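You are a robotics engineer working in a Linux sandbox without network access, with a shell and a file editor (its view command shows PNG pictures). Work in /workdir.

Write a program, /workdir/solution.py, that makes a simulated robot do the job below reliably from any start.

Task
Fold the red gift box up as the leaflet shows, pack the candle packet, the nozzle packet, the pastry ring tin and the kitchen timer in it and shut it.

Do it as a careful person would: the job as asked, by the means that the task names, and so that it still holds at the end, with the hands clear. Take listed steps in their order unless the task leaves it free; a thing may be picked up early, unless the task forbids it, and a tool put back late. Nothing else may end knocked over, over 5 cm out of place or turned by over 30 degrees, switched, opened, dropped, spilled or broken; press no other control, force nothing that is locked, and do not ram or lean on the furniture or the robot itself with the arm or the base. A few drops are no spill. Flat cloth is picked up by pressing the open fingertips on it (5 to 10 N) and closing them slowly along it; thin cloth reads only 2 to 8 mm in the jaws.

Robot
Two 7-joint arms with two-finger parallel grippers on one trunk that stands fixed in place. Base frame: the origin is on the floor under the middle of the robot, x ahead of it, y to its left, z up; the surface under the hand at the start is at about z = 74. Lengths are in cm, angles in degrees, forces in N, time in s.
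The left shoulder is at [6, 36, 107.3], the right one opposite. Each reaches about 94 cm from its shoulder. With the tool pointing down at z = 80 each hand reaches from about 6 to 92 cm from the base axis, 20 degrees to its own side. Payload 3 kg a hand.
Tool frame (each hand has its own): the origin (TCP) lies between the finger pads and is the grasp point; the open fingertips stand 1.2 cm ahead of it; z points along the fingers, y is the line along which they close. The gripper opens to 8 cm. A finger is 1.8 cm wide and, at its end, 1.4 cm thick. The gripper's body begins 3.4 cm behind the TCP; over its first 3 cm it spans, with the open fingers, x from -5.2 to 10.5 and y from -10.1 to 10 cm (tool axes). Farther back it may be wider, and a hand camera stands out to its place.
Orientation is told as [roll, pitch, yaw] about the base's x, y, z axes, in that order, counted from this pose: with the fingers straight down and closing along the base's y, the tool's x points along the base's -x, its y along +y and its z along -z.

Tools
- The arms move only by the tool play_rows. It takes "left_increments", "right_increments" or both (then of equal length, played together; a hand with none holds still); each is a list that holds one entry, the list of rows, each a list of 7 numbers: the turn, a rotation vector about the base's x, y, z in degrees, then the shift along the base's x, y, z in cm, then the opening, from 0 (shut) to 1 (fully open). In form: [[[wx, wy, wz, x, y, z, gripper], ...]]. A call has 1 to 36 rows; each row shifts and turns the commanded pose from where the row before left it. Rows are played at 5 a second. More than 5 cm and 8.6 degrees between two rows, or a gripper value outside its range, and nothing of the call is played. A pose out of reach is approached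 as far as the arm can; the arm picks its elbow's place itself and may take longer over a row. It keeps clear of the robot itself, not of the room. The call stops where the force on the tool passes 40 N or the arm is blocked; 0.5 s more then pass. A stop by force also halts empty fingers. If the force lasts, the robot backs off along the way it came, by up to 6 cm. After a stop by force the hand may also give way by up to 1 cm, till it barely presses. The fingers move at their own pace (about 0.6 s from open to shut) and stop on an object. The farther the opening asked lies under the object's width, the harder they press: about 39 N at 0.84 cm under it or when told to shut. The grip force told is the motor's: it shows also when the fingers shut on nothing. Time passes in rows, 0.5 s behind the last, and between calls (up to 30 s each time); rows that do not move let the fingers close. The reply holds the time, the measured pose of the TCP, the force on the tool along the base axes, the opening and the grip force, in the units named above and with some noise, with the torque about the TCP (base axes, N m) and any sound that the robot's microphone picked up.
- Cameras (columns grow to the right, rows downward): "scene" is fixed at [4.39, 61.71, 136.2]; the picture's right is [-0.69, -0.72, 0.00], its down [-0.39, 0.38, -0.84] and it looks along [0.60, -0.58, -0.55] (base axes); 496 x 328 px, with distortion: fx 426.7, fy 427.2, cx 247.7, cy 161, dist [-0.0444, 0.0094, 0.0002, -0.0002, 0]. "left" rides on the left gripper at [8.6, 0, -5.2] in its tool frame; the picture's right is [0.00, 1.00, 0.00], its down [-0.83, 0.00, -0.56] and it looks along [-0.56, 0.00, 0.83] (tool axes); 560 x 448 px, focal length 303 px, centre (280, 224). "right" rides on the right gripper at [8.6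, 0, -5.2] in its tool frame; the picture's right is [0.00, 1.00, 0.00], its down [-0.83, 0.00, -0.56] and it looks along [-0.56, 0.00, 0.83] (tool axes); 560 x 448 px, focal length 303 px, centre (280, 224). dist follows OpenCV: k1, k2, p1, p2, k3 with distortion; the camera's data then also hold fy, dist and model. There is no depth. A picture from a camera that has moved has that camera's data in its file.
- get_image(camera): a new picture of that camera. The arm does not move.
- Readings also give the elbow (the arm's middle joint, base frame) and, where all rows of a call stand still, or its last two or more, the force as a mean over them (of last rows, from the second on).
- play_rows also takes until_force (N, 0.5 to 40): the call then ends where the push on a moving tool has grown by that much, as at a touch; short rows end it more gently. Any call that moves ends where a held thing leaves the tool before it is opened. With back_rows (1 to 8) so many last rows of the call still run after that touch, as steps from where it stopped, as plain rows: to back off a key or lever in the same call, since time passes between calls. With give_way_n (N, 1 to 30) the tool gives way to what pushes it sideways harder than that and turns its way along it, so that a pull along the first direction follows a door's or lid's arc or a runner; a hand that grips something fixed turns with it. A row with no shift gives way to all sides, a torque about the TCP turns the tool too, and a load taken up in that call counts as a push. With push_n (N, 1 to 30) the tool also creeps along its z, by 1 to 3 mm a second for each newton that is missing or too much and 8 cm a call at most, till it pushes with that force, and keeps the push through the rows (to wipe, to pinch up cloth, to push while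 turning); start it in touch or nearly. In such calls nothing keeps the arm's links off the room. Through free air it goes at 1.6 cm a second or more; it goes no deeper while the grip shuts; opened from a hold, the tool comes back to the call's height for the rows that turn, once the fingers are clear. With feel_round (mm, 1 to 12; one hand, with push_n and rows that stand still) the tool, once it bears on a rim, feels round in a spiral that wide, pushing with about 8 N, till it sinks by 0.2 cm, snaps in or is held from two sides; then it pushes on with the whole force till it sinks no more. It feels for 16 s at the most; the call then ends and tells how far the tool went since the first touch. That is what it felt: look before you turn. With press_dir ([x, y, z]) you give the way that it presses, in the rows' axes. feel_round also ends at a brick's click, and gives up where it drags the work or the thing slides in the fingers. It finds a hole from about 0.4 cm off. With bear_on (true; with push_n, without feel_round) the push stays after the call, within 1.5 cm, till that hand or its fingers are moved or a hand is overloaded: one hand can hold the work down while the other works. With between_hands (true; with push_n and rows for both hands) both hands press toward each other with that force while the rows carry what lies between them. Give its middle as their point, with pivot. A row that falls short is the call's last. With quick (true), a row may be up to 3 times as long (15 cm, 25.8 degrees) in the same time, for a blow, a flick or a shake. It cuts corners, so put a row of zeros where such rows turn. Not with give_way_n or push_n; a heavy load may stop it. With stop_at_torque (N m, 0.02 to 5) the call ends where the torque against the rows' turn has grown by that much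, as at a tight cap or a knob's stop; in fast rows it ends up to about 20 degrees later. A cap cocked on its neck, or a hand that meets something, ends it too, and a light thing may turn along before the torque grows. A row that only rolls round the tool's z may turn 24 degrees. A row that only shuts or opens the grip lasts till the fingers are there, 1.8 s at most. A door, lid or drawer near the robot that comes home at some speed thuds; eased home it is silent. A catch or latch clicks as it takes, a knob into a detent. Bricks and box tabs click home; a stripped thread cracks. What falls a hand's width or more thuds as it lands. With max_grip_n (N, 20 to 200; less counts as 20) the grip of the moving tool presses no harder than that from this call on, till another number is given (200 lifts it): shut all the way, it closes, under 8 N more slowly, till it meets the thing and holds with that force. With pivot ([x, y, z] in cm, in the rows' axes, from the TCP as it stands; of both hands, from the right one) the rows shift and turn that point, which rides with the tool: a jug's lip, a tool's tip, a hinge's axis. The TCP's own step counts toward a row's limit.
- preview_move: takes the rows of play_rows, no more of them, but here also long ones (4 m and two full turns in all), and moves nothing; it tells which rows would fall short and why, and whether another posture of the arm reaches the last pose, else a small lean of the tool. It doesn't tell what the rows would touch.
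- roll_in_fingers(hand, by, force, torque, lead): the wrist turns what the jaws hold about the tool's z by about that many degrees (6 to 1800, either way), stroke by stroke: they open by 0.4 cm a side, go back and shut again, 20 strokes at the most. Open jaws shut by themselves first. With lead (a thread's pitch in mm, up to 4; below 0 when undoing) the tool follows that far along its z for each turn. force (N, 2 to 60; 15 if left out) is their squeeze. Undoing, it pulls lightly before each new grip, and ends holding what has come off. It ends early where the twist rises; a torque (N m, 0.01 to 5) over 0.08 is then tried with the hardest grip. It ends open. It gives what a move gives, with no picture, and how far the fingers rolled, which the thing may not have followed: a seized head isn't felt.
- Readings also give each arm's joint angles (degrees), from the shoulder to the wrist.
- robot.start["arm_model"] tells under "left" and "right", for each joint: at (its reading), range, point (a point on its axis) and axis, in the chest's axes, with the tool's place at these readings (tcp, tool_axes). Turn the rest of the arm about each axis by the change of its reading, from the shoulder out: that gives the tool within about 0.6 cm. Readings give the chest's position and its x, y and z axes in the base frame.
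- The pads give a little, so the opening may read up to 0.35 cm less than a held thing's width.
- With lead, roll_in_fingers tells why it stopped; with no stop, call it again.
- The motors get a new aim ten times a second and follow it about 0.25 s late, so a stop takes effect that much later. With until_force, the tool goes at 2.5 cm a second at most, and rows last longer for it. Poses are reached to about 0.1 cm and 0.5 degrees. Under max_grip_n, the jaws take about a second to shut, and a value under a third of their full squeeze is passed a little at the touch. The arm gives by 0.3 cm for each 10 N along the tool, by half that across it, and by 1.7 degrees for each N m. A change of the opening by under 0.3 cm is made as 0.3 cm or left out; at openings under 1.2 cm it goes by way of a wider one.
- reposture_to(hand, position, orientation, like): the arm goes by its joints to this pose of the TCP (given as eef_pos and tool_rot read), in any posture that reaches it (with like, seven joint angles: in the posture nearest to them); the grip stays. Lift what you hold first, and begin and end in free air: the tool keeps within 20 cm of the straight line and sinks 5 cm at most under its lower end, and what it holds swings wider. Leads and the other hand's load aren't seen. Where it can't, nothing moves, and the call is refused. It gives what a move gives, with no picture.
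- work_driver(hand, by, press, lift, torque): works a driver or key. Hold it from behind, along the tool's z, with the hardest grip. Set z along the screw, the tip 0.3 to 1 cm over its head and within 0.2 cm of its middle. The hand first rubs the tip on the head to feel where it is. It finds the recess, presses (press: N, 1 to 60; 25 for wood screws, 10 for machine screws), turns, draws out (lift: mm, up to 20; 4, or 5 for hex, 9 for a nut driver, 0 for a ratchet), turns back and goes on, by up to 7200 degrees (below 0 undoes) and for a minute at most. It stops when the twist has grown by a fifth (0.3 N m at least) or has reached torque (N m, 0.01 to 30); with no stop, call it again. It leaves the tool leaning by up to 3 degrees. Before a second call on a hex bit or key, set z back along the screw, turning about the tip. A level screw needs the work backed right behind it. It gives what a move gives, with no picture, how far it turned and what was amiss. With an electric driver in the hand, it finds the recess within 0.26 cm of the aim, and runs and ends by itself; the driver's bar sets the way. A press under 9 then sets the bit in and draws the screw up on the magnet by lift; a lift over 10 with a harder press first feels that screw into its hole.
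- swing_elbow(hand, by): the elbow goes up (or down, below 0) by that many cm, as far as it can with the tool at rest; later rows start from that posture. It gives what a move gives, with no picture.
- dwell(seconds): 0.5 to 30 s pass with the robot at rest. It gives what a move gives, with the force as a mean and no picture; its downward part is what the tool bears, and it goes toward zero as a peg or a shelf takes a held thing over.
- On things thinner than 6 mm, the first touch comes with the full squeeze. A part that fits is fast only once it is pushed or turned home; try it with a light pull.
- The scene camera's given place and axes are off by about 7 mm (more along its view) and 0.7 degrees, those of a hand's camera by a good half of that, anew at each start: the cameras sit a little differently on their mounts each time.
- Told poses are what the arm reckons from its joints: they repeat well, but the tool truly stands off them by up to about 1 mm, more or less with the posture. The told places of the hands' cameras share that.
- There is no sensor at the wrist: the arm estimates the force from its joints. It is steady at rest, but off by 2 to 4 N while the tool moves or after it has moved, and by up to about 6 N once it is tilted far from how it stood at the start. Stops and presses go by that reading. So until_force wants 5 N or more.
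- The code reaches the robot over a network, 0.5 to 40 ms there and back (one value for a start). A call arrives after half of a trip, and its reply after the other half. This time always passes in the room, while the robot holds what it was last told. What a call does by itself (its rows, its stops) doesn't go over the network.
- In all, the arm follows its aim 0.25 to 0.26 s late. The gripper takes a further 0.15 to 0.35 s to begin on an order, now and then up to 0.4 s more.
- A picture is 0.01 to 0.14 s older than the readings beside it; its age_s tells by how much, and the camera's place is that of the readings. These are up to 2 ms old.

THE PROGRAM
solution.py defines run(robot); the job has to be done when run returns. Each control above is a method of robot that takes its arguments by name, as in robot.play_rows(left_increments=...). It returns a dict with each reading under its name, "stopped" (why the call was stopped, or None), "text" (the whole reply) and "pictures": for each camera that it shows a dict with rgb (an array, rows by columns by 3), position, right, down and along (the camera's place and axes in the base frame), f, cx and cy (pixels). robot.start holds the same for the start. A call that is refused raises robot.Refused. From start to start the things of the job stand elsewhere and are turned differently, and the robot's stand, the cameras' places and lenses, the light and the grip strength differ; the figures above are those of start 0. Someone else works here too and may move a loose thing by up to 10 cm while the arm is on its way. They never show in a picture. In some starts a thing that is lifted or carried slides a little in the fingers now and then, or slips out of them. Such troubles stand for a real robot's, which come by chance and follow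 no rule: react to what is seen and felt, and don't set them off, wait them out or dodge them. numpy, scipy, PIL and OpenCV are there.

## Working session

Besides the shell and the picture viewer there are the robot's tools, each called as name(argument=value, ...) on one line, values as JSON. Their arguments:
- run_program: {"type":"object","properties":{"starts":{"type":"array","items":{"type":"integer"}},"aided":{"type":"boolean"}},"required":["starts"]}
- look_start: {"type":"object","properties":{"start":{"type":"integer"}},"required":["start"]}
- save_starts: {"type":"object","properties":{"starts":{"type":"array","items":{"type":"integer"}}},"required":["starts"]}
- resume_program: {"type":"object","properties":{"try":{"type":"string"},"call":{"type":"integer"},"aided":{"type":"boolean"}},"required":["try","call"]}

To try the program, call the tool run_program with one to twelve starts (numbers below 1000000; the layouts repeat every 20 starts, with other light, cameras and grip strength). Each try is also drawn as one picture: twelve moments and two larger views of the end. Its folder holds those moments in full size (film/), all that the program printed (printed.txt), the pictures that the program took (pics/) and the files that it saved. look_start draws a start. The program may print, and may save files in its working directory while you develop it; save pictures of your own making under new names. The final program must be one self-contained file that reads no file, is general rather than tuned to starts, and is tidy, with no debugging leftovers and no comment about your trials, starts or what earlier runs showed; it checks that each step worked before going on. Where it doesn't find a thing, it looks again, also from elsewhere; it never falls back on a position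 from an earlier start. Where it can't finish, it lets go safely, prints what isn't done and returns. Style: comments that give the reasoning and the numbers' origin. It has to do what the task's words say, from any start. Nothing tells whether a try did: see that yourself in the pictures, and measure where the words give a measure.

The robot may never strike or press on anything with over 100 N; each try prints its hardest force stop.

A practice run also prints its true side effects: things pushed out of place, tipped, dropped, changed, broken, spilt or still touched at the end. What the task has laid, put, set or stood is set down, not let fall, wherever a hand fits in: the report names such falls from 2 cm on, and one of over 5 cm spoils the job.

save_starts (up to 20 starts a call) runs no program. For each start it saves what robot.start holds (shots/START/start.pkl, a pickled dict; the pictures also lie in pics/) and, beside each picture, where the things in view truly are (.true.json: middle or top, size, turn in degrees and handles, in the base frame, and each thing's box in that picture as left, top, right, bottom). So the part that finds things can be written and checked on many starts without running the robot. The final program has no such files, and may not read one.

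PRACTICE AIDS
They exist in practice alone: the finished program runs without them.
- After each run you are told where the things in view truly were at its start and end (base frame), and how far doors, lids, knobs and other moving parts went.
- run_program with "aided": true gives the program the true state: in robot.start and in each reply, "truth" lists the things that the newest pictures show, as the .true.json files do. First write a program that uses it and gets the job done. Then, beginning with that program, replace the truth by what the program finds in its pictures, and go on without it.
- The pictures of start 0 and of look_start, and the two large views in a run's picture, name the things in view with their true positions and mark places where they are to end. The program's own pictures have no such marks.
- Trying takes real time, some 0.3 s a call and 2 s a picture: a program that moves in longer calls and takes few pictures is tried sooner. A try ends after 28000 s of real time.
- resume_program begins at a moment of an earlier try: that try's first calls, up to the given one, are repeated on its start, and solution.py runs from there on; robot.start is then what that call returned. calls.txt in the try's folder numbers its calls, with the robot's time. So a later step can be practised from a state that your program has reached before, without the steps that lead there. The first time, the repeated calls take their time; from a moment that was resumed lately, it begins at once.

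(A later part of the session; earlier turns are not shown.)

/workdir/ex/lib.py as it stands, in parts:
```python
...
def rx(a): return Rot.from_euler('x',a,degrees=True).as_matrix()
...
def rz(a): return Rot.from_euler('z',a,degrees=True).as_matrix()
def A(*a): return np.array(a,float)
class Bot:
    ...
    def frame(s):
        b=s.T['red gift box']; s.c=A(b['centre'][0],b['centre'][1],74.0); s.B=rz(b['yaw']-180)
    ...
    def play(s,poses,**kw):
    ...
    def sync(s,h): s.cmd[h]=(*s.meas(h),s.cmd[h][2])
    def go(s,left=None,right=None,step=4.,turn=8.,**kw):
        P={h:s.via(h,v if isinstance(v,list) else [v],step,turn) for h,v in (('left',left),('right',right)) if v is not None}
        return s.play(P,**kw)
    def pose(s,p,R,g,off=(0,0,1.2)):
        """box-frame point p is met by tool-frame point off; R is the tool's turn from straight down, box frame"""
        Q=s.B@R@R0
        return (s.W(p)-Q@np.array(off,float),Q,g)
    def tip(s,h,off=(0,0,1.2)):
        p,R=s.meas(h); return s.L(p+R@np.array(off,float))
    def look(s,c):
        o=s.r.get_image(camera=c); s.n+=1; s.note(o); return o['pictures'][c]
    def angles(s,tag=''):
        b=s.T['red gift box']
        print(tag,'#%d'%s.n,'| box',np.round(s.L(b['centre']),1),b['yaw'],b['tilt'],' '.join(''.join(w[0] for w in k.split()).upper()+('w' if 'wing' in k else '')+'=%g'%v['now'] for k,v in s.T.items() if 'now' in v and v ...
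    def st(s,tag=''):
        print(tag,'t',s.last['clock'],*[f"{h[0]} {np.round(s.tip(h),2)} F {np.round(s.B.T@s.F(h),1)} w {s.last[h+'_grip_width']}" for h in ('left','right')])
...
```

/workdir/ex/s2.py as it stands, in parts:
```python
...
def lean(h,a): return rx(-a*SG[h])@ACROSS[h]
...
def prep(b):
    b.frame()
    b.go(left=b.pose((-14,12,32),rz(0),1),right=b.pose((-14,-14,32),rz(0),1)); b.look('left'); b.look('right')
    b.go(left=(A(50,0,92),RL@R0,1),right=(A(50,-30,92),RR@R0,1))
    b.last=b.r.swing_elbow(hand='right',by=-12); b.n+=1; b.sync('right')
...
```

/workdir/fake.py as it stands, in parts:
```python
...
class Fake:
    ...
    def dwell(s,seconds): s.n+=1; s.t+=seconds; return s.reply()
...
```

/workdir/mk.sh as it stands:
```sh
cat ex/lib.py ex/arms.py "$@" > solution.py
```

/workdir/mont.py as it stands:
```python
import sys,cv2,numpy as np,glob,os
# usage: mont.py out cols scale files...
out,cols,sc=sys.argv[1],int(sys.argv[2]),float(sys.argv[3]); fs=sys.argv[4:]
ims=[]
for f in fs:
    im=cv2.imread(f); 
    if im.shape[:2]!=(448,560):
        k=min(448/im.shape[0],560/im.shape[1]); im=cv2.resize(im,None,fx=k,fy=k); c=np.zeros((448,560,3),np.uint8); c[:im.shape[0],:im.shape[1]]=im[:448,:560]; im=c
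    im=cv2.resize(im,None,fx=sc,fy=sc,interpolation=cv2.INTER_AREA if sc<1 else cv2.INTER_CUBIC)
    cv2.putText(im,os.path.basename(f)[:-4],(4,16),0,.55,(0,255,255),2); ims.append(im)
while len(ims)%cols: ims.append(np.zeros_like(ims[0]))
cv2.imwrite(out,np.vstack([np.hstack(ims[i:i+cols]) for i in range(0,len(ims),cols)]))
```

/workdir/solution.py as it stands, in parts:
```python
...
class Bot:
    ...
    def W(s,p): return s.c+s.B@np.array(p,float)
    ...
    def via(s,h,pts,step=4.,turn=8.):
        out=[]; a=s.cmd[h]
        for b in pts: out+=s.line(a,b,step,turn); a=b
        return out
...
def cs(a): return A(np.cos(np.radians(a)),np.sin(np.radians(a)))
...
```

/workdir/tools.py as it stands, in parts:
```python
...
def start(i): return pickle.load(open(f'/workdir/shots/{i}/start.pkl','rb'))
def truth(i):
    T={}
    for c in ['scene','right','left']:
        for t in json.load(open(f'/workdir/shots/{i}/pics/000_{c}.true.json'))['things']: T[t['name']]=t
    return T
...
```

resume_program(try="036_start9", call=115, aided=true)

```text
start 9: the program ran to its end; ended at 257 s after 9 calls; force stops 0; side effects: none; picture: runs/041_start9/film.png
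truly, at the start (base frame, cm): red gift box middle [51.3, -20.3, 74.1], turned 175.0 degrees; candle packet middle [52.9, 28.6, 75.4], turned -85.0 degrees; red gift box inside top [51.3, -20.5, 74.3], turned 175.0 degrees; nozzle packet middle [46.8, 14.3, 75.4], turned -80.0 degrees; pastry ring tin middle [45.2, 27.7, 75.4], turned -173.0 degrees; kitchen timer middle [54.5, 15.2, 75.4], turned -173.0 degrees; white goods tray middle [50.0, 21.2, 74.6], turned -173.0 degrees; red gift box right side middle [41.2, -19.4, 74.1], turned to -0.0 degrees (shut 90.0, open 0.0); red gift box back wall middle [50.4, -30.9, 74.1], turned to -0.0 degrees (shut 90.0, open 0.0); red gift box left side middle [61.4, -21.2, 74.1], turned to -0.0 degrees (shut 90.0, open 0.0); red gift box front wall middle [52.2, -9.7, 74.1], turned to -0.0 degrees (shut 90.0, open 0.0); red gift box right back ear middle [40.3, -30.0, 74.1], turned to 0.0 degrees (shut 90.0, open 0.0); red gift box wall top middle [52.5, -6.9, 74.1], turned to -0.0 degrees (shut 90.0, open 0.0); red gift box right front ear middle [42.2, -8.7, 74.1], turned to -0.0 degrees (shut 90.0, open 0.0); red gift box left back ear middle [60.5, -31.7, 74.1], turned to 0.0 degrees (shut 90.0, open 0.0); red gift box left front ear middle [62.3, -10.5, 74.1], turned to -0.0 degrees (shut 90.0, open 0.0)
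truly, at the end (base frame, cm): red gift box middle [53.7, -23.6, 74.2], turned -180.0 degrees; candle packet middle [52.9, 28.6, 75.4], turned -85.0 degrees; red gift box inside top [53.7, -23.8, 74.3], turned -180.0 degrees; nozzle packet middle [46.8, 14.3, 75.4], turned -80.0 degrees; pastry ring tin middle [45.2, 27.7, 75.4], turned -173.0 degrees; kitchen timer middle [54.5, 15.2, 75.4], turned -173.0 degrees; red gift box wall top middle [53.7, -15.8, 79.1], turned to 75.0 degrees (shut 90.0, open 0.0); red gift box right front ear middle [48.9, -15.8, 76.7], turned to 89.6 degrees (shut 90.0, open 0.0); red gift box back wall middle [53.7, -34.2, 74.2], turned to 0.0 degrees (shut 90.0, open 0.0); red gift box inner wall middle [53.7, -16.1, 76.8], turned to 103.9 degrees (shut 90.0, open 0.0); red gift box front wall middle [53.7, -15.4, 76.6], turned to 89.6 degrees (shut 90.0, open 0.0); red gift box left back ear middle [58.7, -31.8, 76.7], turned to 81.4 degrees (shut 90.0, open 0.0); red gift box right back ear middle [48.8, -31.5, 76.7], turned to 89.4 degrees (shut 90.0, open 0.0); red gift box lid middle [53.7, -44.3, 74.2], turned to -0.0 degrees (shut 90.0, open 0.0); red gift box right side middle [46.0, -23.6, 76.6], turned to 88.5 degrees (shut 90.0, open 0.0); red gift box left front ear middle [58.5, -15.8, 76.7], turned to 89.6 degrees (shut 90.0, open 0.0)
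truly, parts that move: red gift box right side turns from 90 (shut) to 0 (open) degrees: -0 at the start, -0 to 90.1 on the way, 88.5 at the end; red gift box back wall turns from 90 (shut) to 0 (open) degrees: -0 at the start, -1.9 to 1.4 on the way, 0 at the end; red gift box left side turns from 90 (shut) to 0 (open) degrees: -0 at the start, -0 to 79.7 on the way, 79.7 at the end; red gift box front wall turns from 90 (shut) to 0 (open) degrees: -0 at the start, -0 to 90.5 on the way, 89.6 at the end; red gift box right back ear turns from 90 (shut) to 0 (open) degrees: 0 at the start, 0 to 90 on the way, 89.4 at the end; red gift box wall top turns from 90 (shut) to 0 (open) degrees: -0 at the start, -0 to 97.3 on the way, 75 at the end; red gift box right front ear turns from 90 (shut) to 0 (open) degrees: -0 at the start, -0 to 94.5 on the way, 89.6 at the end; red gift box left back ear turns from 90 (shut) to 0 (open) degrees: 0 at the start, 0 to 81.9 on the way, 81.4 at the end
 t 245.6 l [-5.04  6.75  0.57] F [ 0.2 -0.9  5.3] w 3.33 r [ -0.04 -14.16   6.21] F [ 0.2 -0.1  0.5] w 0.0
low grip 2.8 #1 | box [0.  0.1 0.1] -180.0 0 RFE=89.5 WT=97 IW=55 FW=88.6 RS=90 LBE=81.5 RBE=89.6 LFE=89.5
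 t 246.3 l [-5.09  6.49  0.97] F [ 0.1 -1.2 -1.5] w 3.37 r [ -0.03 -14.16   6.2 ] F [ 0.3 -0.3  0.5] w 0.0
relaxed grip 3.3 #2 | box [-0.  -0.1  0.4] -180.0 1 RFE=89.5 WT=96.6 IW=54.4 FW=88.5 RS=90 BW=0.6 LBE=81.5 RBE=89.6 L=0.6 LFE=89.5
 t 248.8 l [-5.04  7.41  0.98] F [ 1.2 -1.8  2. ] w 2.21 r [ -0.04 -14.16   6.21] F [ 0.1 -0.1  0.5] w 0.0
closing grip 21 #3 | box [0.  0.2 0.3] -180.0 1 RFE=89.5 WT=86.5 IW=77.3 FW=88.7 RS=89.6 BW=1.3 LBE=81.5 RBE=89.6 LFE=89.5
 t 250.2 l [-5.08  7.54  1.01] F [-1.3 -2.5  3.3] w 2.21 r [ -0.04 -14.16   6.21] F [ 0.1 -0.1  0.6] w 0.0
pinch grip 20.1 #4 | box [0.  0.3 0.4] -180.0 1 RFE=89.5 WT=86.1 IW=78 FW=88.6 RS=89.6 BW=1.4 LBE=81.5 RBE=89.6 LFE=89.5
 t 252.6 l [-5.06  7.52  0.98] F [ 1.7 -1.5  2.8] w 0.96 r [ -0.04 -14.16   6.21] F [ 0.1 -0.2  0.6] w 0.0
twist -4 grip 23.3 #5 | box [-0.  -0.4  0.3] -180.0 1 RFE=90 WT=73.8 IW=106.4 FW=90.5 RS=88.5 BW=0.9 LBE=81.4 RBE=89.4 LFE=90
 t 253.7 l [-5.06  7.59  0.97] F [ 1.1 -0.7 -1.6] w 0.92 r [ -0.03 -14.15   6.21] F [ 0.2 -0.1  0.6] w 0.0
twist 4 grip 22.8 #6 | box [-0.  -0.3  0.8] -180.0 4 RFE=89.6 WT=72.8 IW=107.4 FW=89.9 RS=88.5 BW=-1.9 LBE=81.4 RBE=89.4 L=-0.8 LFE=89.6
opened #8 | box [-0.  -0.1  0.2] -180.0 0 RFE=89.6 WT=75 IW=103.9 FW=89.6 RS=88.5 LBE=81.4 RBE=89.4 LFE=89.6
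done #9 | box [-0.  -0.1  0.2] -180.0 0 RFE=89.6 WT=75 IW=103.9 FW=89.6 RS=88.5 LBE=81.4 RBE=89.4 LFE=89.6
```

```bash
cd /workdir
cat > ex/r2.py <<'E'
def run(robot):
    b=Bot(robot); b.frame(); h='left'
    def pr(t): b.st(); b.angles(t+' grip %g'%b.last['left_gripper_force'])
    u=b.tip(h)[0]
    J=lambda z,w,t=0,vo=8.3:b.pose((u,vo-w/2,z),rx(-t),w/8)
    b.go(left=J(1.45,3.5,-5,8.5),step=.3,max_grip_n=200); pr('low')
    b.play({h:[(*J(1.4,w,-5,8.5)[:2],max(0,w-.9)/8) for w in np.linspace(3.5,1.2,10)]+[(*J(1.4,1.2,-5,8.5)[:2],0)]*3}); pr('closing')
    b.sync(h); v=b.tip(h)[1]
    b.go(left=J(1.0,1.7,0,v+.6)); b.play({h:[b.cmd[h]]*2}); pr('loose'); b.sync(h); p,R,g=b.cmd[h]
    o=b.go(left=(p-A(0,0,1.4),R,g),step=.25,until_force=22); pr('down'); print(o['text']); b.sync(h); p,R,g=b.cmd[h]
    b.play({h:[(p+A(0,0,.5),R,.5)]*4}); b.angles('opened'); b.go(left=(p+A(0,0,8),R,.5)); b.angles('done')
    b.go(left=b.pose((-9,-2,14),rz(0),1)); b.look('left')
E
sh mk.sh ex/s2.py ex/s3.py ex/r2.py
```

```text
(no output)
```

resume_program(try="036_start9", call=115, aided=true)

```text
start 9: the program ran to its end; ended at 257 s after 9 calls; force stops 0; side effects: none; picture: runs/042_start9/film.png
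truly, at the start (base frame, cm): red gift box middle [51.3, -20.3, 74.1], turned 175.0 degrees; candle packet middle [52.9, 28.6, 75.4], turned -85.0 degrees; red gift box inside top [51.3, -20.5, 74.3], turned 175.0 degrees; nozzle packet middle [46.8, 14.3, 75.4], turned -80.0 degrees; pastry ring tin middle [45.2, 27.7, 75.4], turned -173.0 degrees; kitchen timer middle [54.5, 15.2, 75.4], turned -173.0 degrees; white goods tray middle [50.0, 21.2, 74.6], turned -173.0 degrees; red gift box right side middle [41.2, -19.4, 74.1], turned to -0.0 degrees (shut 90.0, open 0.0); red gift box back wall middle [50.4, -30.9, 74.1], turned to -0.0 degrees (shut 90.0, open 0.0); red gift box left side middle [61.4, -21.2, 74.1], turned to -0.0 degrees (shut 90.0, open 0.0); red gift box front wall middle [52.2, -9.7, 74.1], turned to -0.0 degrees (shut 90.0, open 0.0); red gift box right back ear middle [40.3, -30.0, 74.1], turned to 0.0 degrees (shut 90.0, open 0.0); red gift box wall top middle [52.5, -6.9, 74.1], turned to -0.0 degrees (shut 90.0, open 0.0); red gift box right front ear middle [42.2, -8.7, 74.1], turned to -0.0 degrees (shut 90.0, open 0.0); red gift box left back ear middle [60.5, -31.7, 74.1], turned to 0.0 degrees (shut 90.0, open 0.0); red gift box left front ear middle [62.3, -10.5, 74.1], turned to -0.0 degrees (shut 90.0, open 0.0)
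truly, at the end (base frame, cm): red gift box middle [53.7, -23.5, 74.2], turned -180.0 degrees; candle packet middle [52.9, 28.6, 75.4], turned -85.0 degrees; red gift box inside top [53.7, -23.6, 74.3], turned -180.0 degrees; nozzle packet middle [46.8, 14.3, 75.4], turned -80.0 degrees; pastry ring tin middle [45.2, 27.7, 75.4], turned -173.0 degrees; kitchen timer middle [54.5, 15.2, 75.4], turned -173.0 degrees; red gift box back wall middle [53.8, -34.1, 74.2], turned to -0.0 degrees (shut 90.0, open 0.0); red gift box left back ear middle [58.7, -31.7, 76.6], turned to 81.5 degrees (shut 90.0, open 0.0); red gift box lid middle [53.8, -44.2, 74.1], turned to 0.0 degrees (shut 90.0, open 0.0); red gift box right back ear middle [48.8, -31.3, 76.6], turned to 89.5 degrees (shut 90.0, open 0.0); red gift box right side middle [46.0, -23.5, 76.6], turned to 88.9 degrees (shut 90.0, open 0.0); red gift box right lid wing middle [44.7, -44.6, 74.2], turned to 0.1 degrees (shut 90.0, open 0.0); red gift box left lid wing middle [62.9, -44.5, 74.2], turned to 0.1 degrees (shut 90.0, open 0.0); red gift box right front ear middle [48.9, -15.6, 76.7], turned to 89.6 degrees (shut 90.0, open 0.0); red gift box wall top middle [53.7, -15.6, 79.1], turned to 84.1 degrees (shut 90.0, open 0.0); red gift box left side middle [61.4, -23.4, 76.6], turned to 88.9 degrees (shut 90.0, open 0.0)
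truly, parts that move: red gift box right side turns from 90 (shut) to 0 (open) degrees: -0 at the start, -0 to 90.1 on the way, 88.9 at the end; red gift box back wall turns from 90 (shut) to 0 (open) degrees: -0 at the start, -0 to -0 on the way, -0 at the end; red gift box left side turns from 90 (shut) to 0 (open) degrees: -0 at the start, -0 to 88.9 on the way, 88.9 at the end; red gift box front wall turns from 90 (shut) to 0 (open) degrees: -0 at the start, -0 to 90.5 on the way, 89.4 at the end; red gift box right back ear turns from 90 (shut) to 0 (open) degrees: 0 at the start, 0 to 90 on the way, 89.5 at the end; red gift box wall top turns from 90 (shut) to 0 (open) degrees: -0 at the start, -0 to 97.3 on the way, 84.1 at the end; red gift box right front ear turns from 90 (shut) to 0 (open) degrees: -0 at the start, -0 to 94.5 on the way, 89.6 at the end; red gift box left back ear turns from 90 (shut) to 0 (open) degrees: 0 at the start, 0 to 81.9 on the way, 81.5 at the end
 t 245.2 l [-5.06  6.86  1.35] F [-0.3 -0.8  4.9] w 3.33 r [ -0.04 -14.16   6.22] F [ 0.5 -0.5  0.6] w 0.0
low grip 2.7 #1 | box [0.  0.  0.1] -180.0 0 RFE=89.5 WT=97.3 IW=53.8 FW=88.6 RS=90 LBE=81.6 RBE=89.6 LFE=89.5
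 t 249.1 l [-5.01  8.    1.21] F [ 2.6 -4.5  3.5] w 1.02 r [ -0.04 -14.16   6.21] F [ 0.4 -0.5  0.6] w 0.0
closing grip 17.9 #2 | box [0.  0.1 0.1] -180.0 0 RFE=90 WT=72.9 IW=107.2 FW=90.5 RS=88.5 LBE=81.5 RBE=89.5 LFE=90
 t 251.2 l [-5.09  7.77  0.95] F [ 0.4 -0.9  0.3] w 1.72 r [ -0.03 -14.15   6.21] F [ 0.6 -0.8  0.5] w 0.0
loose grip 0 #4 | box [0.  0.1 0.2] -180.0 0 RFE=89.6 WT=75.8 IW=103.1 FW=89.6 RS=88.6 LBE=81.5 RBE=89.5 LFE=89.6
  NOTE 5 left 1.09 heard: click, click
 t 253.1 l [-5.08  7.66  0.64] F [-1.1 -1.5  2.1] w 1.72 r [ -0.04 -14.16   6.21] F [ 0.2 -0.8  0.9] w 0.0
down grip 0.1 #5 | box [0.  0.  0.2] -180.0 0 RFE=89.6 WT=84.1 IW=95 FW=89.4 RS=88.9 LBE=81.5 RBE=89.5 LFE=89.6
clock: 253.1
left_eef_pos: [48.62, -15.84, 75.84]
left_tool_rot: [0.1, -0.1, 0.2]
left_ft_force: [-1.1, -1.5, 2.1]
left_torque: [0.21, 0.01, 0.14]
left_grip_width: 1.72
left_gripper_force: 0.1
left_joint angles: [51.3, 47.6, -0.8, 96.0, 0.6, 36.4, 50.5]
left_elbow: [24.1, 13.51, 122.48]
right_eef_pos: [53.66, -38.07, 81.34]
right_tool_rot: [0.1, -20.1, 90.1]
right_ft_force: [0.2, -0.8, 0.9]
right_torque: [0.08, 0.07, 0.18]
right_grip_width: 0.0
right_gripper_force: 0.1
right_joint angles: [95.0, -60.9, -111.1, 134.6, -59.4, 44.2, -63.0]
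right_elbow: [16.2, -64.31, 120.09]
left joints allow a turn about the tool's z of: [290.0, -90.0]
chest position: [-0.01, 0.01, 107.3]
chest axes: [[1.0, 0.0, 0.0001], [0.0, 1.0, 0.0], [-0.0001, 0.0, 1.0]]
heard: click, click
stopped in row 6 (left hand): the force on the tool changed by as much as was asked; the commanded pose now lies on the row's line, as far along as the tool got
opened #6 | box [0.  0.  0.2] -180.0 0 RFE=89.6 WT=84.1 IW=95 FW=89.4 RS=88.9 LBE=81.5 RBE=89.5 LFE=89.6
done #7 | box [0.  0.  0.2] -180.0 0 RFE=89.6 WT=84.1 IW=95 FW=89.4 RS=88.9 LBE=81.5 RBE=89.5 LFE=89.6
```

```bash
cd /workdir
cp ex/r2.py ex/click.py; ls runs/042*/pics; tail -4 runs/042*/calls.txt; python mont.py v/m.png 2 1.3 runs/042*/pics/*left.png start0/pics/000_right.png
```

```text
158_left.json
158_left.png
121 254.9 s play_rows
122 255.8 s play_rows
123 256.9 s play_rows
124 256.9 s get_image
```

View /workdir/v/m.png

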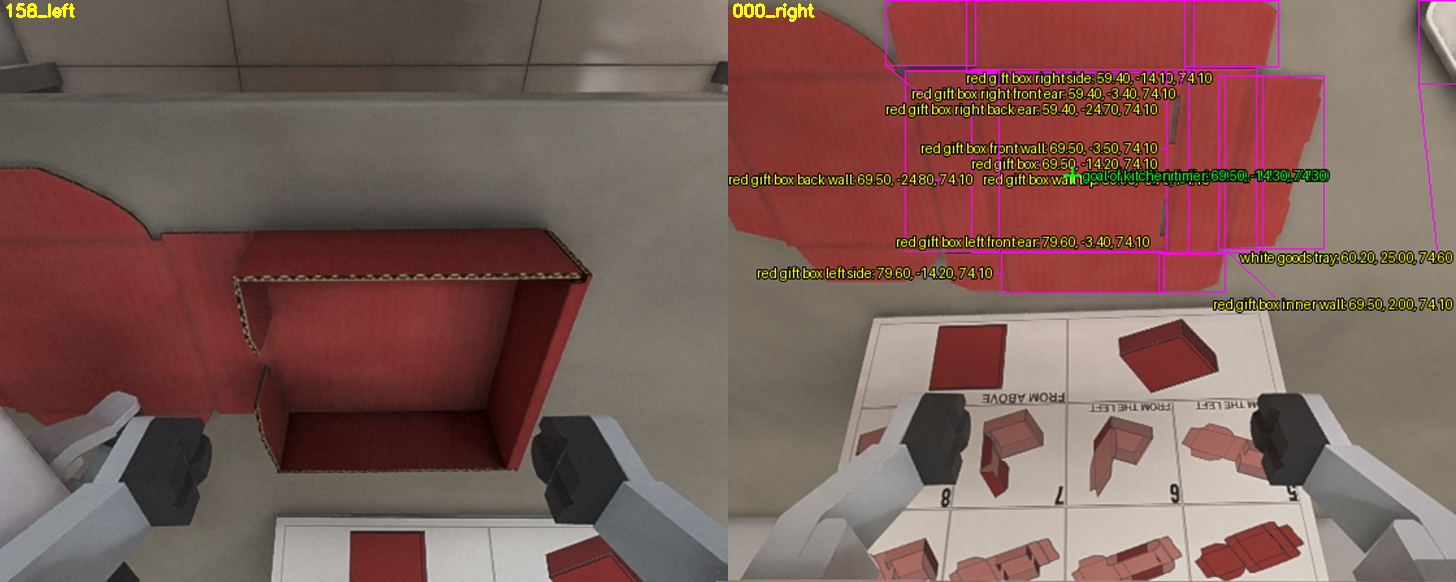

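```bash
cd /workdir && cat tools.py | head -40; cat fake.py; python - <<'E'
from tools import *
import numpy as np
for i in range(20):
    T=truth(i)
    T={k:v for k,v in (T.items() if isinstance(T,dict) else [(x['name'],x) for x in T])}
    t=T.get('white goods tray'); b=T['red gift box']
    if t:
        a=np.radians(t['yaw']); s=t['size']
        ex=abs(np.cos(a))*s[0]/2+abs(np.sin(a))*s[1]/2; ey=abs(np.sin(a))*s[0]/2+abs(np.cos(a))*s[1]/2
        print(i,b['centre'][:2],'tray',t['centre'][:2],t['yaw'],'ymin %.1f x %.0f..%.0f'%(t['centre'][1]-ey,t['centre'][0]-ex,t['centre'][0]+ex),[T[k]['centre'][:2] for k in ('candle packet','nozzle packet','pastry ring tin','kitchen timer') if k in T])
E
```

```text
import json,pickle,numpy as np,cv2
def start(i): return pickle.load(open(f'/workdir/shots/{i}/start.pkl','rb'))
def truth(i):
    T={}
    for c in ['scene','right','left']:
        for t in json.load(open(f'/workdir/shots/{i}/pics/000_{c}.true.json'))['things']: T[t['name']]=t
    return T
def proj(p,P):
    d=np.asarray(P,float)-p['position']
    z=d@np.asarray(p['along']); x=d@np.asarray(p['right'])/z; y=d@np.asarray(p['down'])/z
    if 'dist' in p and p['dist'] is not None:
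        k1,k2,p1,p2,k3=p['dist']; r=x*x+y*y; g=1+k1*r+k2*r*r+k3*r**3
        x,y=x*g+2*p1*x*y+p2*(r+2*x*x),y*g+p1*(r+2*y*y)+2*p2*x*y
    return np.stack([p['cx']+p['f']*x,p['cy']+p.get('fy',p['f'])*y],-1)
def loadpic(path):
    p=json.load(open(path.replace('.png','.json')))
    p={k:(np.array(v) if isinstance(v,list) else v) for k,v in p.items()}
    p['rgb']=cv2.imread(path)[:,:,::-1].copy(); return p
"""kinematic stand-in for the robot: reach, joint limits and arm clearance of a program, without physics"""
import numpy as np, sys, tools
from scipy.spatial.transform import Rotation as Rot
R0=np.diag([-1.,1,-1])
exec(open('/workdir/ex/arms.py').read())
def rod(a,t):
    K=np.array([[0,-a[2],a[1]],[a[2],0,-a[0]],[-a[1],a[0],0]]); return np.eye(3)+np.sin(t)*K+(1-np.cos(t))*K@K
class Arm:
    def __init__(s,m):
        s.at=np.array(m['at']); s.q=s.at.copy(); s.P=np.array(m['point'])+[0,0,107.3]; s.a=np.array(m['axis']); s.a/=np.linalg.norm(s.a,axis=1)[:,None]
        s.t=np.array(m['tcp'])+[0,0,107.3]; s.R=Rot.from_matrix(np.array(m['tool_axes']).T).as_matrix(); s.rg=np.array(m['range'])
    def fk(s,q):
        R=np.eye(3); t=np.zeros(3); P=[];Ax=[]
        for i in range(7):
            P.append(R@s.P[i]+t); Ax.append(R@s.a[i]); Q=rod(s.a[i],np.radians(q[i]-s.at[i])); t=t+R@(s.P[i]-Q@s.P[i]); R=R@Q
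        p=R@s.t+t; P=np.array(P); Ax=np.array(Ax)
        return p,R@s.R,np.vstack([np.cross(Ax,p-P).T/30,Ax.T]),P,Ax
    def ik(s,p,R,it=12):
        for k in range(it):
            a,Q,J,_,_=s.fk(s.q); e=np.r_[(p-a)/30,Rot.from_matrix(R@Q.T).as_rotvec()]
            if np.linalg.norm(e)<3e-4: break
            e*=min(1,.08/np.linalg.norm(e)); free=np.ones(7)
            for _ in range(3):
                Jf=J*free; d=np.degrees(Jf.T@np.linalg.solve(Jf@Jf.T+1e-4*np.eye(6),e)); bad=(s.q+d<s.rg[:,0])|(s.q+d>s.rg[:,1])
                if not (bad&(free>0)).any(): break
                free[bad]=0
            s.q=np.clip(s.q+d,*s.rg.T)
        return np.linalg.norm(e[:3])*30+np.linalg.norm(e[3:])*20
    def elbow(s): return s.fk(s.q)[3][3]
    def swing(s,by,out):
        p,R,*_=s.fk(s.q); z=s.elbow()[2]+by
        for k in range(400):
            _,_,J,P,Ax=s.fk(s.q); n=np.linalg.svd(J)[2][-1]; v=np.cross(Ax[:3],P[3]-P[:3]).T@n[:3]
            if v[1]*out*by>0: n=-n
            s.q=s.q+n*1.0; s.ik(p,R)
            if (s.elbow()[2]-z)*np.sign(by)>0: break
class Fake:
    class Refused(Exception): pass
    def __init__(s,i,quiet=True):
        s.st=tools.start(i); s.arm={h:Arm(s.st['arm_model'][h]) for h in ('left','right')}; s.g={h:1. for h in s.arm}; s.t=0; s.n=0; s.worst=(99,); s.log=[]
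        s.truth=list(tools.truth(i).values()); s.cmd={h:a.fk(a.q)[:2] for h,a in s.arm.items()}
        s.start=dict(s.st,**s.reply()); s.start['pictures']=s.st['pictures']
    def reply(s,stop=None):
        o={'clock':round(s.t,1),'stopped':stop,'text':'','truth':s.truth if s.n==0 else None,'pictures':{'left':None,'right':None,'scene':None}}
        for h,a in s.arm.items():
            p,R,_,P,_=a.fk(a.q); o.update({h+'_eef_pos':list(p),h+'_tool_rot':list(Rot.from_matrix(R@R0).as_euler('xyz',degrees=True)),h+'_ft_force':[0,0,0],h+'_torque':[0,0,0],h+'_grip_width':8*s.g[h],h+'_gripper_force':0,h+'_joint angles':np.round(a.q,1).tolist(),h+'_elbow':np.round(P[3],1).tolist()})
        return o
    def play_rows(s,left_increments=None,right_increments=None,until_force=None,**kw):
        s.n+=1; rows={h:v[0] for h,v in (('left',left_increments),('right',right_increments)) if v}; stop=None; worst=(99,); err={h:0 for h in rows}
        for i in range(len(list(rows.values())[0])):
            for h,v in rows.items():
                r=np.array(v[i]); p,R=s.cmd[h]
                assert np.linalg.norm(r[3:6])<=5.001 and np.linalg.norm(r[:3])<=8.601 and 0<=r[6]<=1,(s.n,r)
                p,R=p+r[3:6],Rot.from_rotvec(r[:3],degrees=True).as_matrix()@R; s.g[h]=r[6]
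                if until_force and (p+R[:,2]*1.2)[2]<74.2: stop='force'
                s.cmd[h]=(p,R); err[h]=max(err[h],s.arm[h].ik(p,R))
            s.t+=.2; worst=min(worst,clearance(s.reply()))
            if stop: break
        s.t+=.5; s.log.append((s.n,worst,err,{h:float(np.min(np.minimum(a.q-a.rg[:,0],a.rg[:,1]-a.q))) for h,a in s.arm.items()}))
        return s.reply(stop)
    def swing_elbow(s,hand,by):
        s.n+=1; s.arm[hand].swing(by,1 if hand=='left' else -1); return s.reply()
    def dwell(s,seconds): s.n+=1; s.t+=seconds; return s.reply()
    def get_image(s,camera): s.n+=1; return s.reply()
    def report(s,lim=3):
        for n,w,e,m in s.log:
            if w[0]<lim or max(e.values())>.3 or min(m.values())<2: print('  call',n,'clear',w,'short',{h[0]:round(v,1) for h,v in e.items()},'limit',{h[0]:round(v) for h,v in m.items()})
        print('calls',s.n,'time',round(s.t))
if __name__=='__main__':
    G={}; exec(open(sys.argv[1]).read(),G)
    for i in map(int,sys.argv[2:]):
        f=Fake(i); print('== start',i); G['run'](f); f.report()
0 [69.5, -14.2] tray [60.2, 25.0] 140.0 ymin 9.0 x 45..76 [[67.6, 27.9], [53.0, 22.6], [61.6, 32.9], [58.9, 17.6]]
1 [47.3, -21.1] tray [62.1, 11.8] 102.0 ymin 0.4 x 47..77 [[69.7, 9.6], [54.9, 14.4], [68.1, 17.2], [56.5, 6.7]]
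4 [47.5, -12.7] tray [44.6, 21.4] -176.0 ymin 7.3 x 35..54 [[47.8, 28.7], [41.1, 14.6], [40.1, 28.1], [48.9, 15.2]]
5 [53.0, -16.0] tray [65.6, 17.0] 91.0 ymin 8.0 x 52..79 [[72.7, 13.4], [59.0, 20.9], [72.5, 21.2], [59.2, 13.1]]
7 [51.3, -19.2] tray [51.5, 27.0] -26.0 ymin 11.0 x 38..65 [[45.0, 22.4], [57.9, 31.2], [52.1, 19.0], [50.9, 34.5]]
8 [50.4, -20.4] tray [47.9, 13.2] -90.0 ymin 4.4 x 34..61 [[40.9, 17.0], [54.4, 9.3], [40.9, 9.2], [54.4, 17.1]]
9 [51.3, -20.3] tray [50.0, 21.2] -173.0 ymin 6.7 x 40..60 [[52.9, 28.6], [46.8, 14.3], [45.2, 27.7], [54.5, 15.2]]
11 [55.1, -35.5] tray [50.9, 2.2] -20.0 ymin -13.5 x 38..64 [[45.0, -3.0], [56.9, 7.0], [52.3, -5.7], [49.6, 9.7]]
12 [58.6, -24.3] tray [58.2, 8.6] 71.0 ymin -4.1 x 43..74 [[63.6, 2.7], [53.3, 14.5], [66.1, 10.1], [50.8, 7.1]]
13 [57.9, -27.3] tray [63.6, 2.2] -109.0 ymin -10.5 x 48..79 [[58.3, 8.1], [68.5, -3.7], [55.7, 0.8], [71.0, 3.7]]
14 [49.8, -23.8] tray [50.5, 8.3] 81.0 ymin -2.5 x 36..65 [[56.8, 3.4], [44.7, 13.3], [58.0, 11.1], [43.4, 5.6]]
15 [52.4, -11.1] tray [52.5, 32.4] 159.0 ymin 16.7 x 39..66 [[58.5, 37.6], [46.5, 27.7], [51.2, 40.3], [53.8, 24.9]]
17 [52.0, -30.2] tray [57.9, 3.1] -90.0 ymin -5.7 x 44..71 [[50.9, 6.9], [64.4, -0.9], [50.9, -0.9], [64.4, 6.9]]
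```

```bash
cd /workdir && cat > ex/s4.py <<'E'
def unit(v): return v/np.linalg.norm(v)
def lidframe(g,t):
    """hinge point, direction and inner normal of the lid (box frame)"""
    c,s=cs(g+t); return A(0,-8.15-4.93*cs(g)[0],.15+4.93*cs(g)[1]),A(0,-c,s),A(0,s,c)
U=A(1,0,0)
def tooled(b,p,z,x,w,T=None):
    x=unit(x-(x@z)*z); Q=np.c_[x,np.cross(z,x),z]
    if T is not None: p,Q=T[0]@p+T[1],T[0]@Q
    return (b.W(p),b.B@Q,w/8)
def on_wing(b,s,g,t,al,w,a=6.8,dep=2.9,tau=35,back=0,cam=1,T=None):
    H,e,n=lidframe(g,t); d=s*cs(al)[0]*U+cs(al)[1]*n; z=-(cs(tau)[0]*d+cs(tau)[1]*e)
    return tooled(b,H+s*7.18*U+a*e+dep*d-back*z,z,cam*e,w,T)
def on_flap(b,g,t,al,w,u=-2,dep=2.8,tau=35,back=0,cam=1):
    H,e,n=lidframe(g,t); d=cs(al)[0]*e+cs(al)[1]*n; z=-(cs(tau)[0]*d-cs(tau)[1]*U)
    return tooled(b,H+15.28*e+u*U+dep*d-back*z,z,cam*U,w)
def tilted(phi,h):
    R=rx(-phi); c=A(0,8.3,0); return R,c-R@c+A(0,0,h)
def on_front(b,w,T=None,z=3.6): return tooled(b,A(0,7.81,z),A(0,0,-1),-U,w,T)
def seq(b,h,poses,step=3,turn=6): return b.via(h,poses,step,turn)
def back_up(b,cam=1):
    def pr(t): b.st(); b.angles(t)
    b.frame()
    b.go(left=[on_front(b,3.5,z=9),on_front(b,3.5)],right=b.pose((-14,-24,26),rz(0),.6),step=3); b.sync('left')
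    b.play({'left':[on_front(b,0)]*3},max_grip_n=200)
    T=tilted(14,5); W=lambda *a,**k:on_wing(b,-1,*a,cam=cam,**k)
    b.go(left=on_front(b,0,T),step=1,turn=3); pr('lifted')
    b.go(right=W(-4,-2,0,5,back=6,T=T)); b.go(right=W(-4,-2,0,5,T=T),step=2); b.sync('right'); b.look('right'); pr('at wing')
    b.play({'right':[W(-4,-2,0,0,T=T)]*4},max_grip_n=200); pr('pinched')
    for gg in (np.linspace(-4,50,19),np.linspace(52,91,14)):
        L=[];R=[]
        for g in gg:
            k=np.interp(g,[-4,46],[1,0]); T=tilted(14*k,5*k-.25*(k==0)); L.append(on_front(b,0,T)); R.append(W(g,np.interp(g,[-4,25,90],[-2,12,17]),0,0,T=tilted(14*k,5*k)))
        b.play({'left':L,'right':R}); pr('g %d'%g)
    dwell(b,4); pr('held')
    b.go(right=[W(g,np.interp(g,[54,91],[2,17]),0,0) for g in np.linspace(91,54,8)]); pr('back')
def twist(b,P,over,name):
    b.go(right=[P(al,0) for al in np.linspace(0,over,22)]); dwell(b,3); b.st(); b.angles(name+' over')
    b.go(right=[P(al,0) for al in np.linspace(over,54,8)]); b.play({'right':[P(54,4)]*4}); b.go(right=P(54,4,back=6),step=2); b.st(); b.angles(name+' rest')
def wings(b,g=54,t=2,cams=(1,1,1),over=98):
    twist(b,lambda al,w,**k:on_wing(b,-1,g,t,al,w,cam=cams[0],**k),over,'near')
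    for name,P in (('far',lambda al,w,**k:on_wing(b,1,g,t,al,w,cam=cams[1],tau=45,a=9,**k)),('flap',lambda al,w,**k:on_flap(b,g,t,al,w,cam=cams[2],**k))):
        p,R,_=b.cmd['right']; q=P(0,4,back=6); top=74+27
        b.go(right=[(A(*p[:2],top),R,.5),(A(*q[0][:2],top),q[1],.5),q]); b.go(right=P(0,4),step=2); b.sync('right'); b.st(); b.angles('at '+name)
        b.play({'right':[P(0,0)]*4}); twist(b,P,over,name)
E
cat > ex/r3.py <<'E'
import sys,os
CAMS=eval(os.environ.get('CAMS','(1,1,1)'))
def run(robot):
    b=Bot(robot); b.st=b.angles=lambda *a:0; prep(b); b.T['red gift box'].update(centre=[53,-23,74],yaw=180); b.frame()
    b.go(left=b.pose((-5,8,9),rx(0),0),right=b.pose((0,-14,7),lean('right',20),0))
    back_up(b,CAMS[0]); print(b.n,b.last['right_joint angles']); wings(b,cams=CAMS); print(b.n,b.last['right_joint angles'])
E
sh mk.sh ex/s2.py ex/s4.py ex/r3.py
for c in 1,1,1 1,-1,1 -1,-1,1 -1,1,1 1,1,-1 -1,-1,-1 -1,1,-1 1,-1,-1; do echo "CAMS $c"; CAMS=$c python fake.py solution.py 9 | grep -v NOTE | cut -c1-150 | sed 's/np.float64//g' | head -8; done
```

```text
CAMS 1,1,1
== start 9
17 [44.0, -97.0, -134.9, 158.4, -152.8, 21.2, -120.2]
CAMS 1,-1,1
== start 9
17 [44.0, -97.0, -134.9, 158.4, -152.8, 21.2, -120.2]
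CAMS -1,-1,1
== start 9
CAMS -1,1,1
== start 9
CAMS 1,1,-1
== start 9
17 [44.0, -97.0, -134.9, 158.4, -152.8, 21.2, -120.2]
CAMS -1,-1,-1
== start 9
CAMS -1,1,-1
== start 9
CAMS 1,-1,-1
== start 9
17 [44.0, -97.0, -134.9, 158.4, -152.8, 21.2, -120.2]Traceback (most recent call last):
  File "/workdir/fake.py", line 72, in <module>
    f=Fake(i); print('== start',i); G['run'](f); f.report()
                                    ~~~~~~~~^^^
  File "<string>", line 255, in run
  File "<string>", line 249, in wings
  File "<string>", line 243, in twist
  File "<string>", line 38, in play
  File "/workdir/fake.py", line 53, in play_rows
    assert np.linalg.norm(r[3:6])<=5.001 and np.linalg.norm(r[:3])<=8.601 and 0<=r[6]<=1,(s.n,r)
           ^^^^^^^^^^^^^^^^^^^^^^^^^^^^^^^^^^^^^^^^^^^^^^^^^^^^^^^^^^^^^^^^^^^^^^^^^^^^^
AssertionError: (29, array([-10.44, -13.6 ,   4.89,  -6.76,  17.43,  -3.59,   0.5 ]))
Traceback (most recent call last):
  File "/workdir/fake.py", line 72, in <module>
    f=Fake(i); print('== start',i); G['run'](f); f.report()
                                    ~~~~~~~~^^^
  File "<string>", line 255, in run
  File "<string>", line 249, in wings
  File "<string>", line 243, in twist
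  File "<string>", line 38, in play
  File "/workdir/fake.py", line 53, in play_rows
    assert np.linalg.norm(r[3:6])<=5.001 and np.linalg.norm(r[:3])<=8.601 and 0<=r[6]<=1,(s.n,r)
           ^^^^^^^^^^^^^^^^^^^^^^^^^^^^^^^^^^^^^^^^^^^^^^^^^^^^^^^^^^^^^^^^^^^^^^^^^^^^^
AssertionError: (29, array([ 20.66,   1.22,  40.3 , -12.51,  15.69,  -2.66,   0.5 ]))
Traceback (most recent call last):
  File "/workdir/fake.py", line 72, in <module>
    f=Fake(i); print('== start',i); G['run'](f); f.report()
                                    ~~~~~~~~^^^
  File "<string>", line 255, in run
  File "<string>", line 238, in back_up
  File "<string>", line 38, in play
  File "/workdir/fake.py", line 53, in play_rows
    assert np.linalg.norm(r[3:6])<=5.001 and np.linalg.norm(r[:3])<=8.601 and 0<=r[6]<=1,(s.n,r)
           ^^^^^^^^^^^^^^^^^^^^^^^^^^^^^^^^^^^^^^^^^^^^^^^^^^^^^^^^^^^^^^^^^^^^^^^^^^^^^
AssertionError: (15, array([ -8.26,   1.42, -10.89,   0.32,   2.46,  -1.23,   0.  ]))
Traceback (most recent call last):
  File "/workdir/fake.py", line 72, in <module>
    f=Fake(i); print('== start',i); G['run'](f); f.report()
                                    ~~~~~~~~^^^
  File "<string>", line 255, in run
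  File "<string>", line 238, in back_up
  File "<string>", line 38, in play
  File "/workdir/fake.py", line 53, in play_rows
    assert np.linalg.norm(r[3:6])<=5.001 and np.linalg.norm(r[:3])<=8.601 and 0<=r[6]<=1,(s.n,r)
           ^^^^^^^^^^^^^^^^^^^^^^^^^^^^^^^^^^^^^^^^^^^^^^^^^^^^^^^^^^^^^^^^^^^^^^^^^^^^^
AssertionError: (15, array([ -8.26,   1.42, -10.89,   0.32,   2.46,  -1.23,   0.  ]))
Traceback (most recent call last):
  File "/workdir/fake.py", line 72, in <module>
    f=Fake(i); print('== start',i); G['run'](f); f.report()
                                    ~~~~~~~~^^^
  File "<string>", line 255, in run
  File "<string>", line 249, in wings
  File "<string>", line 243, in twist
  File "<string>", line 38, in play
  File "/workdir/fake.py", line 53, in play_rows
    assert np.linalg.norm(r[3:6])<=5.001 and np.linalg.norm(r[:3])<=8.601 and 0<=r[6]<=1,(s.n,r)
           ^^^^^^^^^^^^^^^^^^^^^^^^^^^^^^^^^^^^^^^^^^^^^^^^^^^^^^^^^^^^^^^^^^^^^^^^^^^^^
AssertionError: (29, array([-10.44, -13.6 ,   4.89,  -6.76,  17.43,  -3.59,   0.5 ]))
Traceback (most recent call last):
  File "/workdir/fake.py", line 72, in <module>
    f=Fake(i); print('== start',i); G['run'](f); f.report()
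                                    ~~~~~~~~^^^
  File "<string>", line 255, in run
  File "<string>", line 238, in back_up
  File "<string>", line 38, in play
  File "/workdir/fake.py", line 53, in play_rows
    assert np.linalg.norm(r[3:6])<=5.001 and np.linalg.norm(r[:3])<=8.601 and 0<=r[6]<=1,(s.n,r)
           ^^^^^^^^^^^^^^^^^^^^^^^^^^^^^^^^^^^^^^^^^^^^^^^^^^^^^^^^^^^^^^^^^^^^^^^^^^^^^
AssertionError: (15, array([ -8.26,   1.42, -10.89,   0.32,   2.46,  -1.23,   0.  ]))
Traceback (most recent call last):
  File "/workdir/fake.py", line 72, in <module>
    f=Fake(i); print('== start',i); G['run'](f); f.report()
                                    ~~~~~~~~^^^
  File "<string>", line 255, in run
  File "<string>", line 238, in back_up
  File "<string>", line 38, in play
  File "/workdir/fake.py", line 53, in play_rows
    assert np.linalg.norm(r[3:6])<=5.001 and np.linalg.norm(r[:3])<=8.601 and 0<=r[6]<=1,(s.n,r)
           ^^^^^^^^^^^^^^^^^^^^^^^^^^^^^^^^^^^^^^^^^^^^^^^^^^^^^^^^^^^^^^^^^^^^^^^^^^^^^
AssertionError: (15, array([ -8.26,   1.42, -10.89,   0.32,   2.46,  -1.23,   0.  ]))
Traceback (most recent call last):
  File "/workdir/fake.py", line 72, in <module>
    f=Fake(i); print('== start',i); G['run'](f); f.report()
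                                    ~~~~~~~~^^^
  File "<string>", line 255, in run
  File "<string>", line 249, in wings
  File "<string>", line 243, in twist
  File "<string>", line 38, in play
  File "/workdir/fake.py", line 53, in play_rows
    assert np.linalg.norm(r[3:6])<=5.001 and np.linalg.norm(r[:3])<=8.601 and 0<=r[6]<=1,(s.n,r)
           ^^^^^^^^^^^^^^^^^^^^^^^^^^^^^^^^^^^^^^^^^^^^^^^^^^^^^^^^^^^^^^^^^^^^^^^^^^^^^
AssertionError: (29, array([ 20.66,   1.22,  40.3 , -12.51,  15.69,  -2.66,   0.5 ]))
```

```bash
cd /workdir && python - <<'E'
import tools, numpy as np
np.set_printoptions(precision=2,suppress=True,linewidth=200)
for i in (0,9):
  s=tools.start(i)
  for h in ('left','right'):
    m=s['arm_model'][h]; print(h,{k:np.array(v).round(2).tolist() for k,v in m.items() if k in('range',) or (i==0 and h=='right')})
for i in range(20):
  s=tools.start(i); print(i,s['chest position'],s['chest axes'][0],s['left_eef_pos'],s['right_eef_pos'],s['left_tool_rot'],s['right_tool_rot'],np.round(s['pictures']['scene']['position'],1))
E
```

```text
left {'range': [[-164.0, 164.0], [-99.0, 99.0], [-164.0, 164.0], [6.0, 174.0], [-164.0, 164.0], [-33.0, 179.0], [-209.0, 119.0]]}Traceback (most recent call last):
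  File "<stdin>", line 6, in <module>
numpy._core._exceptions._UFuncOutputCastingError: Cannot cast ufunc 'multiply' output from dtype('float64') to dtype('bool') with casting rule 'same_kind'
```

```bash
cd /workdir && python - <<'E'
import tools, numpy as np
np.set_printoptions(precision=2,suppress=True,linewidth=200)
s=tools.start(0); print(s['arm_model']['right'])
for i in range(20):
  s=tools.start(i); print(i,s['chest position'],s['left_eef_pos'],s['right_eef_pos'],s['left_tool_rot'],s['right_tool_rot'],np.round(s['pictures']['scene']['position'],1))
E
```

```text
{'at': [17.02, 21.94, 4.27, 96.35, -1.79, 61.83, 21.85], 'range': [[-164.0, 164.0], [-99.0, 99.0], [-164.0, 164.0], [6.0, 174.0], [-164.0, 164.0], [-33.0, 179.0], [-209.0, 119.0]], 'point': [[6.0, -36.0, 0.0], [6.0, -36.0, 0.0], [17.29, -32.54, 29.31], [24.41, -29.72, 26.24], [59.53, -15.92, 15.34], [59.53, -15.92, 15.34], [67.69, -12.65, 4.63]], 'axis': [[0.0, 0.0, 1.0], [-0.2928, 0.9562, 0.0], [0.3573, 0.1094, 0.9275], [-0.3581, 0.9333, 0.0279], [0.8178, 0.3279, -0.473], [-0.372, 0.9282, 0.0003], [-0.001, -0.0001, -1.0]], 'slides': [False, False, False, False, False, False, False], 'tcp': [67.68, -12.65, -5.37], 'tool_axes': [[-1.0, 0.0003, 0.001], [0.0003, 1.0, -0.0001], [-0.001, -0.0001, -1.0]]}
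0 [-0.01, 0.02, 107.31] [56.3, 39.19, 102.88] [67.68, -12.66, 101.93] [0.0, 0.0, 0.0] [0.0, 0.1, 0.0] [  4.4  61.7 136.2]
1 [0.0, 0.0, 107.3] [61.76, 25.38, 107.33] [58.9, -18.03, 107.14] [0.1, 0.2, 0.0] [0.0, 0.0, 0.1] [ 15.8 -79.4 142.7]
2 [0.0, 0.01, 107.3] [47.46, 34.72, 107.73] [50.08, -16.26, 97.23] [0.0, 0.0, 0.1] [0.0, 0.1, 0.1] [ 11.6 -62.  140.8]
3 [0.0, 0.0, 107.29] [59.54, 14.42, 107.38] [59.73, -29.37, 103.43] [0.0, 0.0, 0.1] [0.0, 0.0, 0.0] [ 16.1  45.4 124.8]
4 [-0.02, 0.01, 107.33] [50.52, 26.69, 99.49] [50.24, -14.38, 98.6] [0.0, 0.0, 0.0] [0.0, 0.0, 0.0] [ 24.2 -71.6 146.3]
5 [0.01, 0.01, 107.29] [54.31, 25.39, 101.36] [56.85, -27.38, 101.13] [0.0, 0.0, 0.1] [-0.1, 0.0, 0.2] [ 28.    8.2 173. ]
6 [0.0, -0.01, 107.31] [51.57, 19.42, 103.36] [60.03, -23.47, 99.59] [0.0, 0.1, 0.0] [0.0, -0.1, 0.0] [-13.3 -78.5 170.2]
7 [0.0, 0.01, 107.31] [49.59, 25.83, 102.15] [51.89, -18.44, 102.53] [0.0, 0.0, 0.1] [0.1, 0.0, -0.1] [  3.8 -68.8 144.3]
8 [-0.01, -0.0, 107.3] [59.07, 31.86, 97.69] [53.67, -18.24, 103.29] [0.0, 0.0, 0.1] [0.0, 0.0, 0.1] [ -0.4 -68.  155.2]
9 [-0.0, 0.01, 107.3] [51.41, 21.94, 98.03] [50.09, -21.03, 105.31] [0.0, 0.0, 0.1] [0.0, 0.0, 0.1] [  9.7 -78.5 136.4]
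10 [-0.01, 0.01, 107.3] [62.44, 19.56, 105.32] [62.08, -30.47, 98.32] [0.0, 0.0, 0.0] [0.0, 0.0, 0.0] [ 14.2  54.3 114.7]
11 [0.01, -0.0, 107.3] [48.18, 5.72, 102.11] [52.66, -36.67, 102.37] [0.0, 0.0, 0.1] [0.0, 0.0, 0.0] [  8.6   9.7 165.6]
12 [-0.0, -0.01, 107.29] [56.4, 17.78, 97.39] [56.48, -37.67, 104.53] [0.0, 0.0, 0.1] [0.0, 0.0, 0.0] [ 17.3  17.3 161.6]
13 [0.01, 0.0, 107.29] [57.78, 18.12, 105.99] [46.4, -21.99, 102.47] [0.0, 0.0, 0.0] [0.0, 0.0, 0.1] [ 23.6 -86.8 144.3]
14 [-0.01, 0.0, 107.3] [49.23, 19.46, 106.1] [58.4, -31.63, 104.24] [0.1, -0.2, -0.1] [0.0, 0.1, 0.0] [  9.4  21.8 164.7]
15 [-0.01, 0.02, 107.29] [50.42, 44.66, 106.68] [40.54, -6.43, 106.99] [0.0, 0.0, 0.0] [0.0, 0.0, 0.0] [ 19.8 -67.6 151.7]
16 [0.01, 0.0, 107.3] [46.65, 26.54, 108.21] [61.57, -24.0, 102.45] [0.0, 0.0, 0.0] [0.0, 0.0, 0.1] [ 21.3 -76.3 188.8]
17 [0.0, -0.0, 107.31] [53.17, 8.86, 100.48] [53.48, -36.63, 99.29] [0.0, 0.0, 0.0] [0.0, -0.1, 0.1] [  4.7 -78.6 142.6]
18 [-0.01, 0.0, 107.31] [51.93, 26.2, 103.12] [50.11, -14.43, 99.49] [0.0, 0.0, 0.0] [0.0, -0.1, 0.0] [ 32.9  72.1 110.5]
19 [0.01, -0.0, 107.3] [50.23, 31.65, 107.08] [66.24, -17.32, 99.37] [0.0, 0.0, 0.0] [0.0, 0.0, 0.0] [ 23.5 -70.8 161.1]
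```

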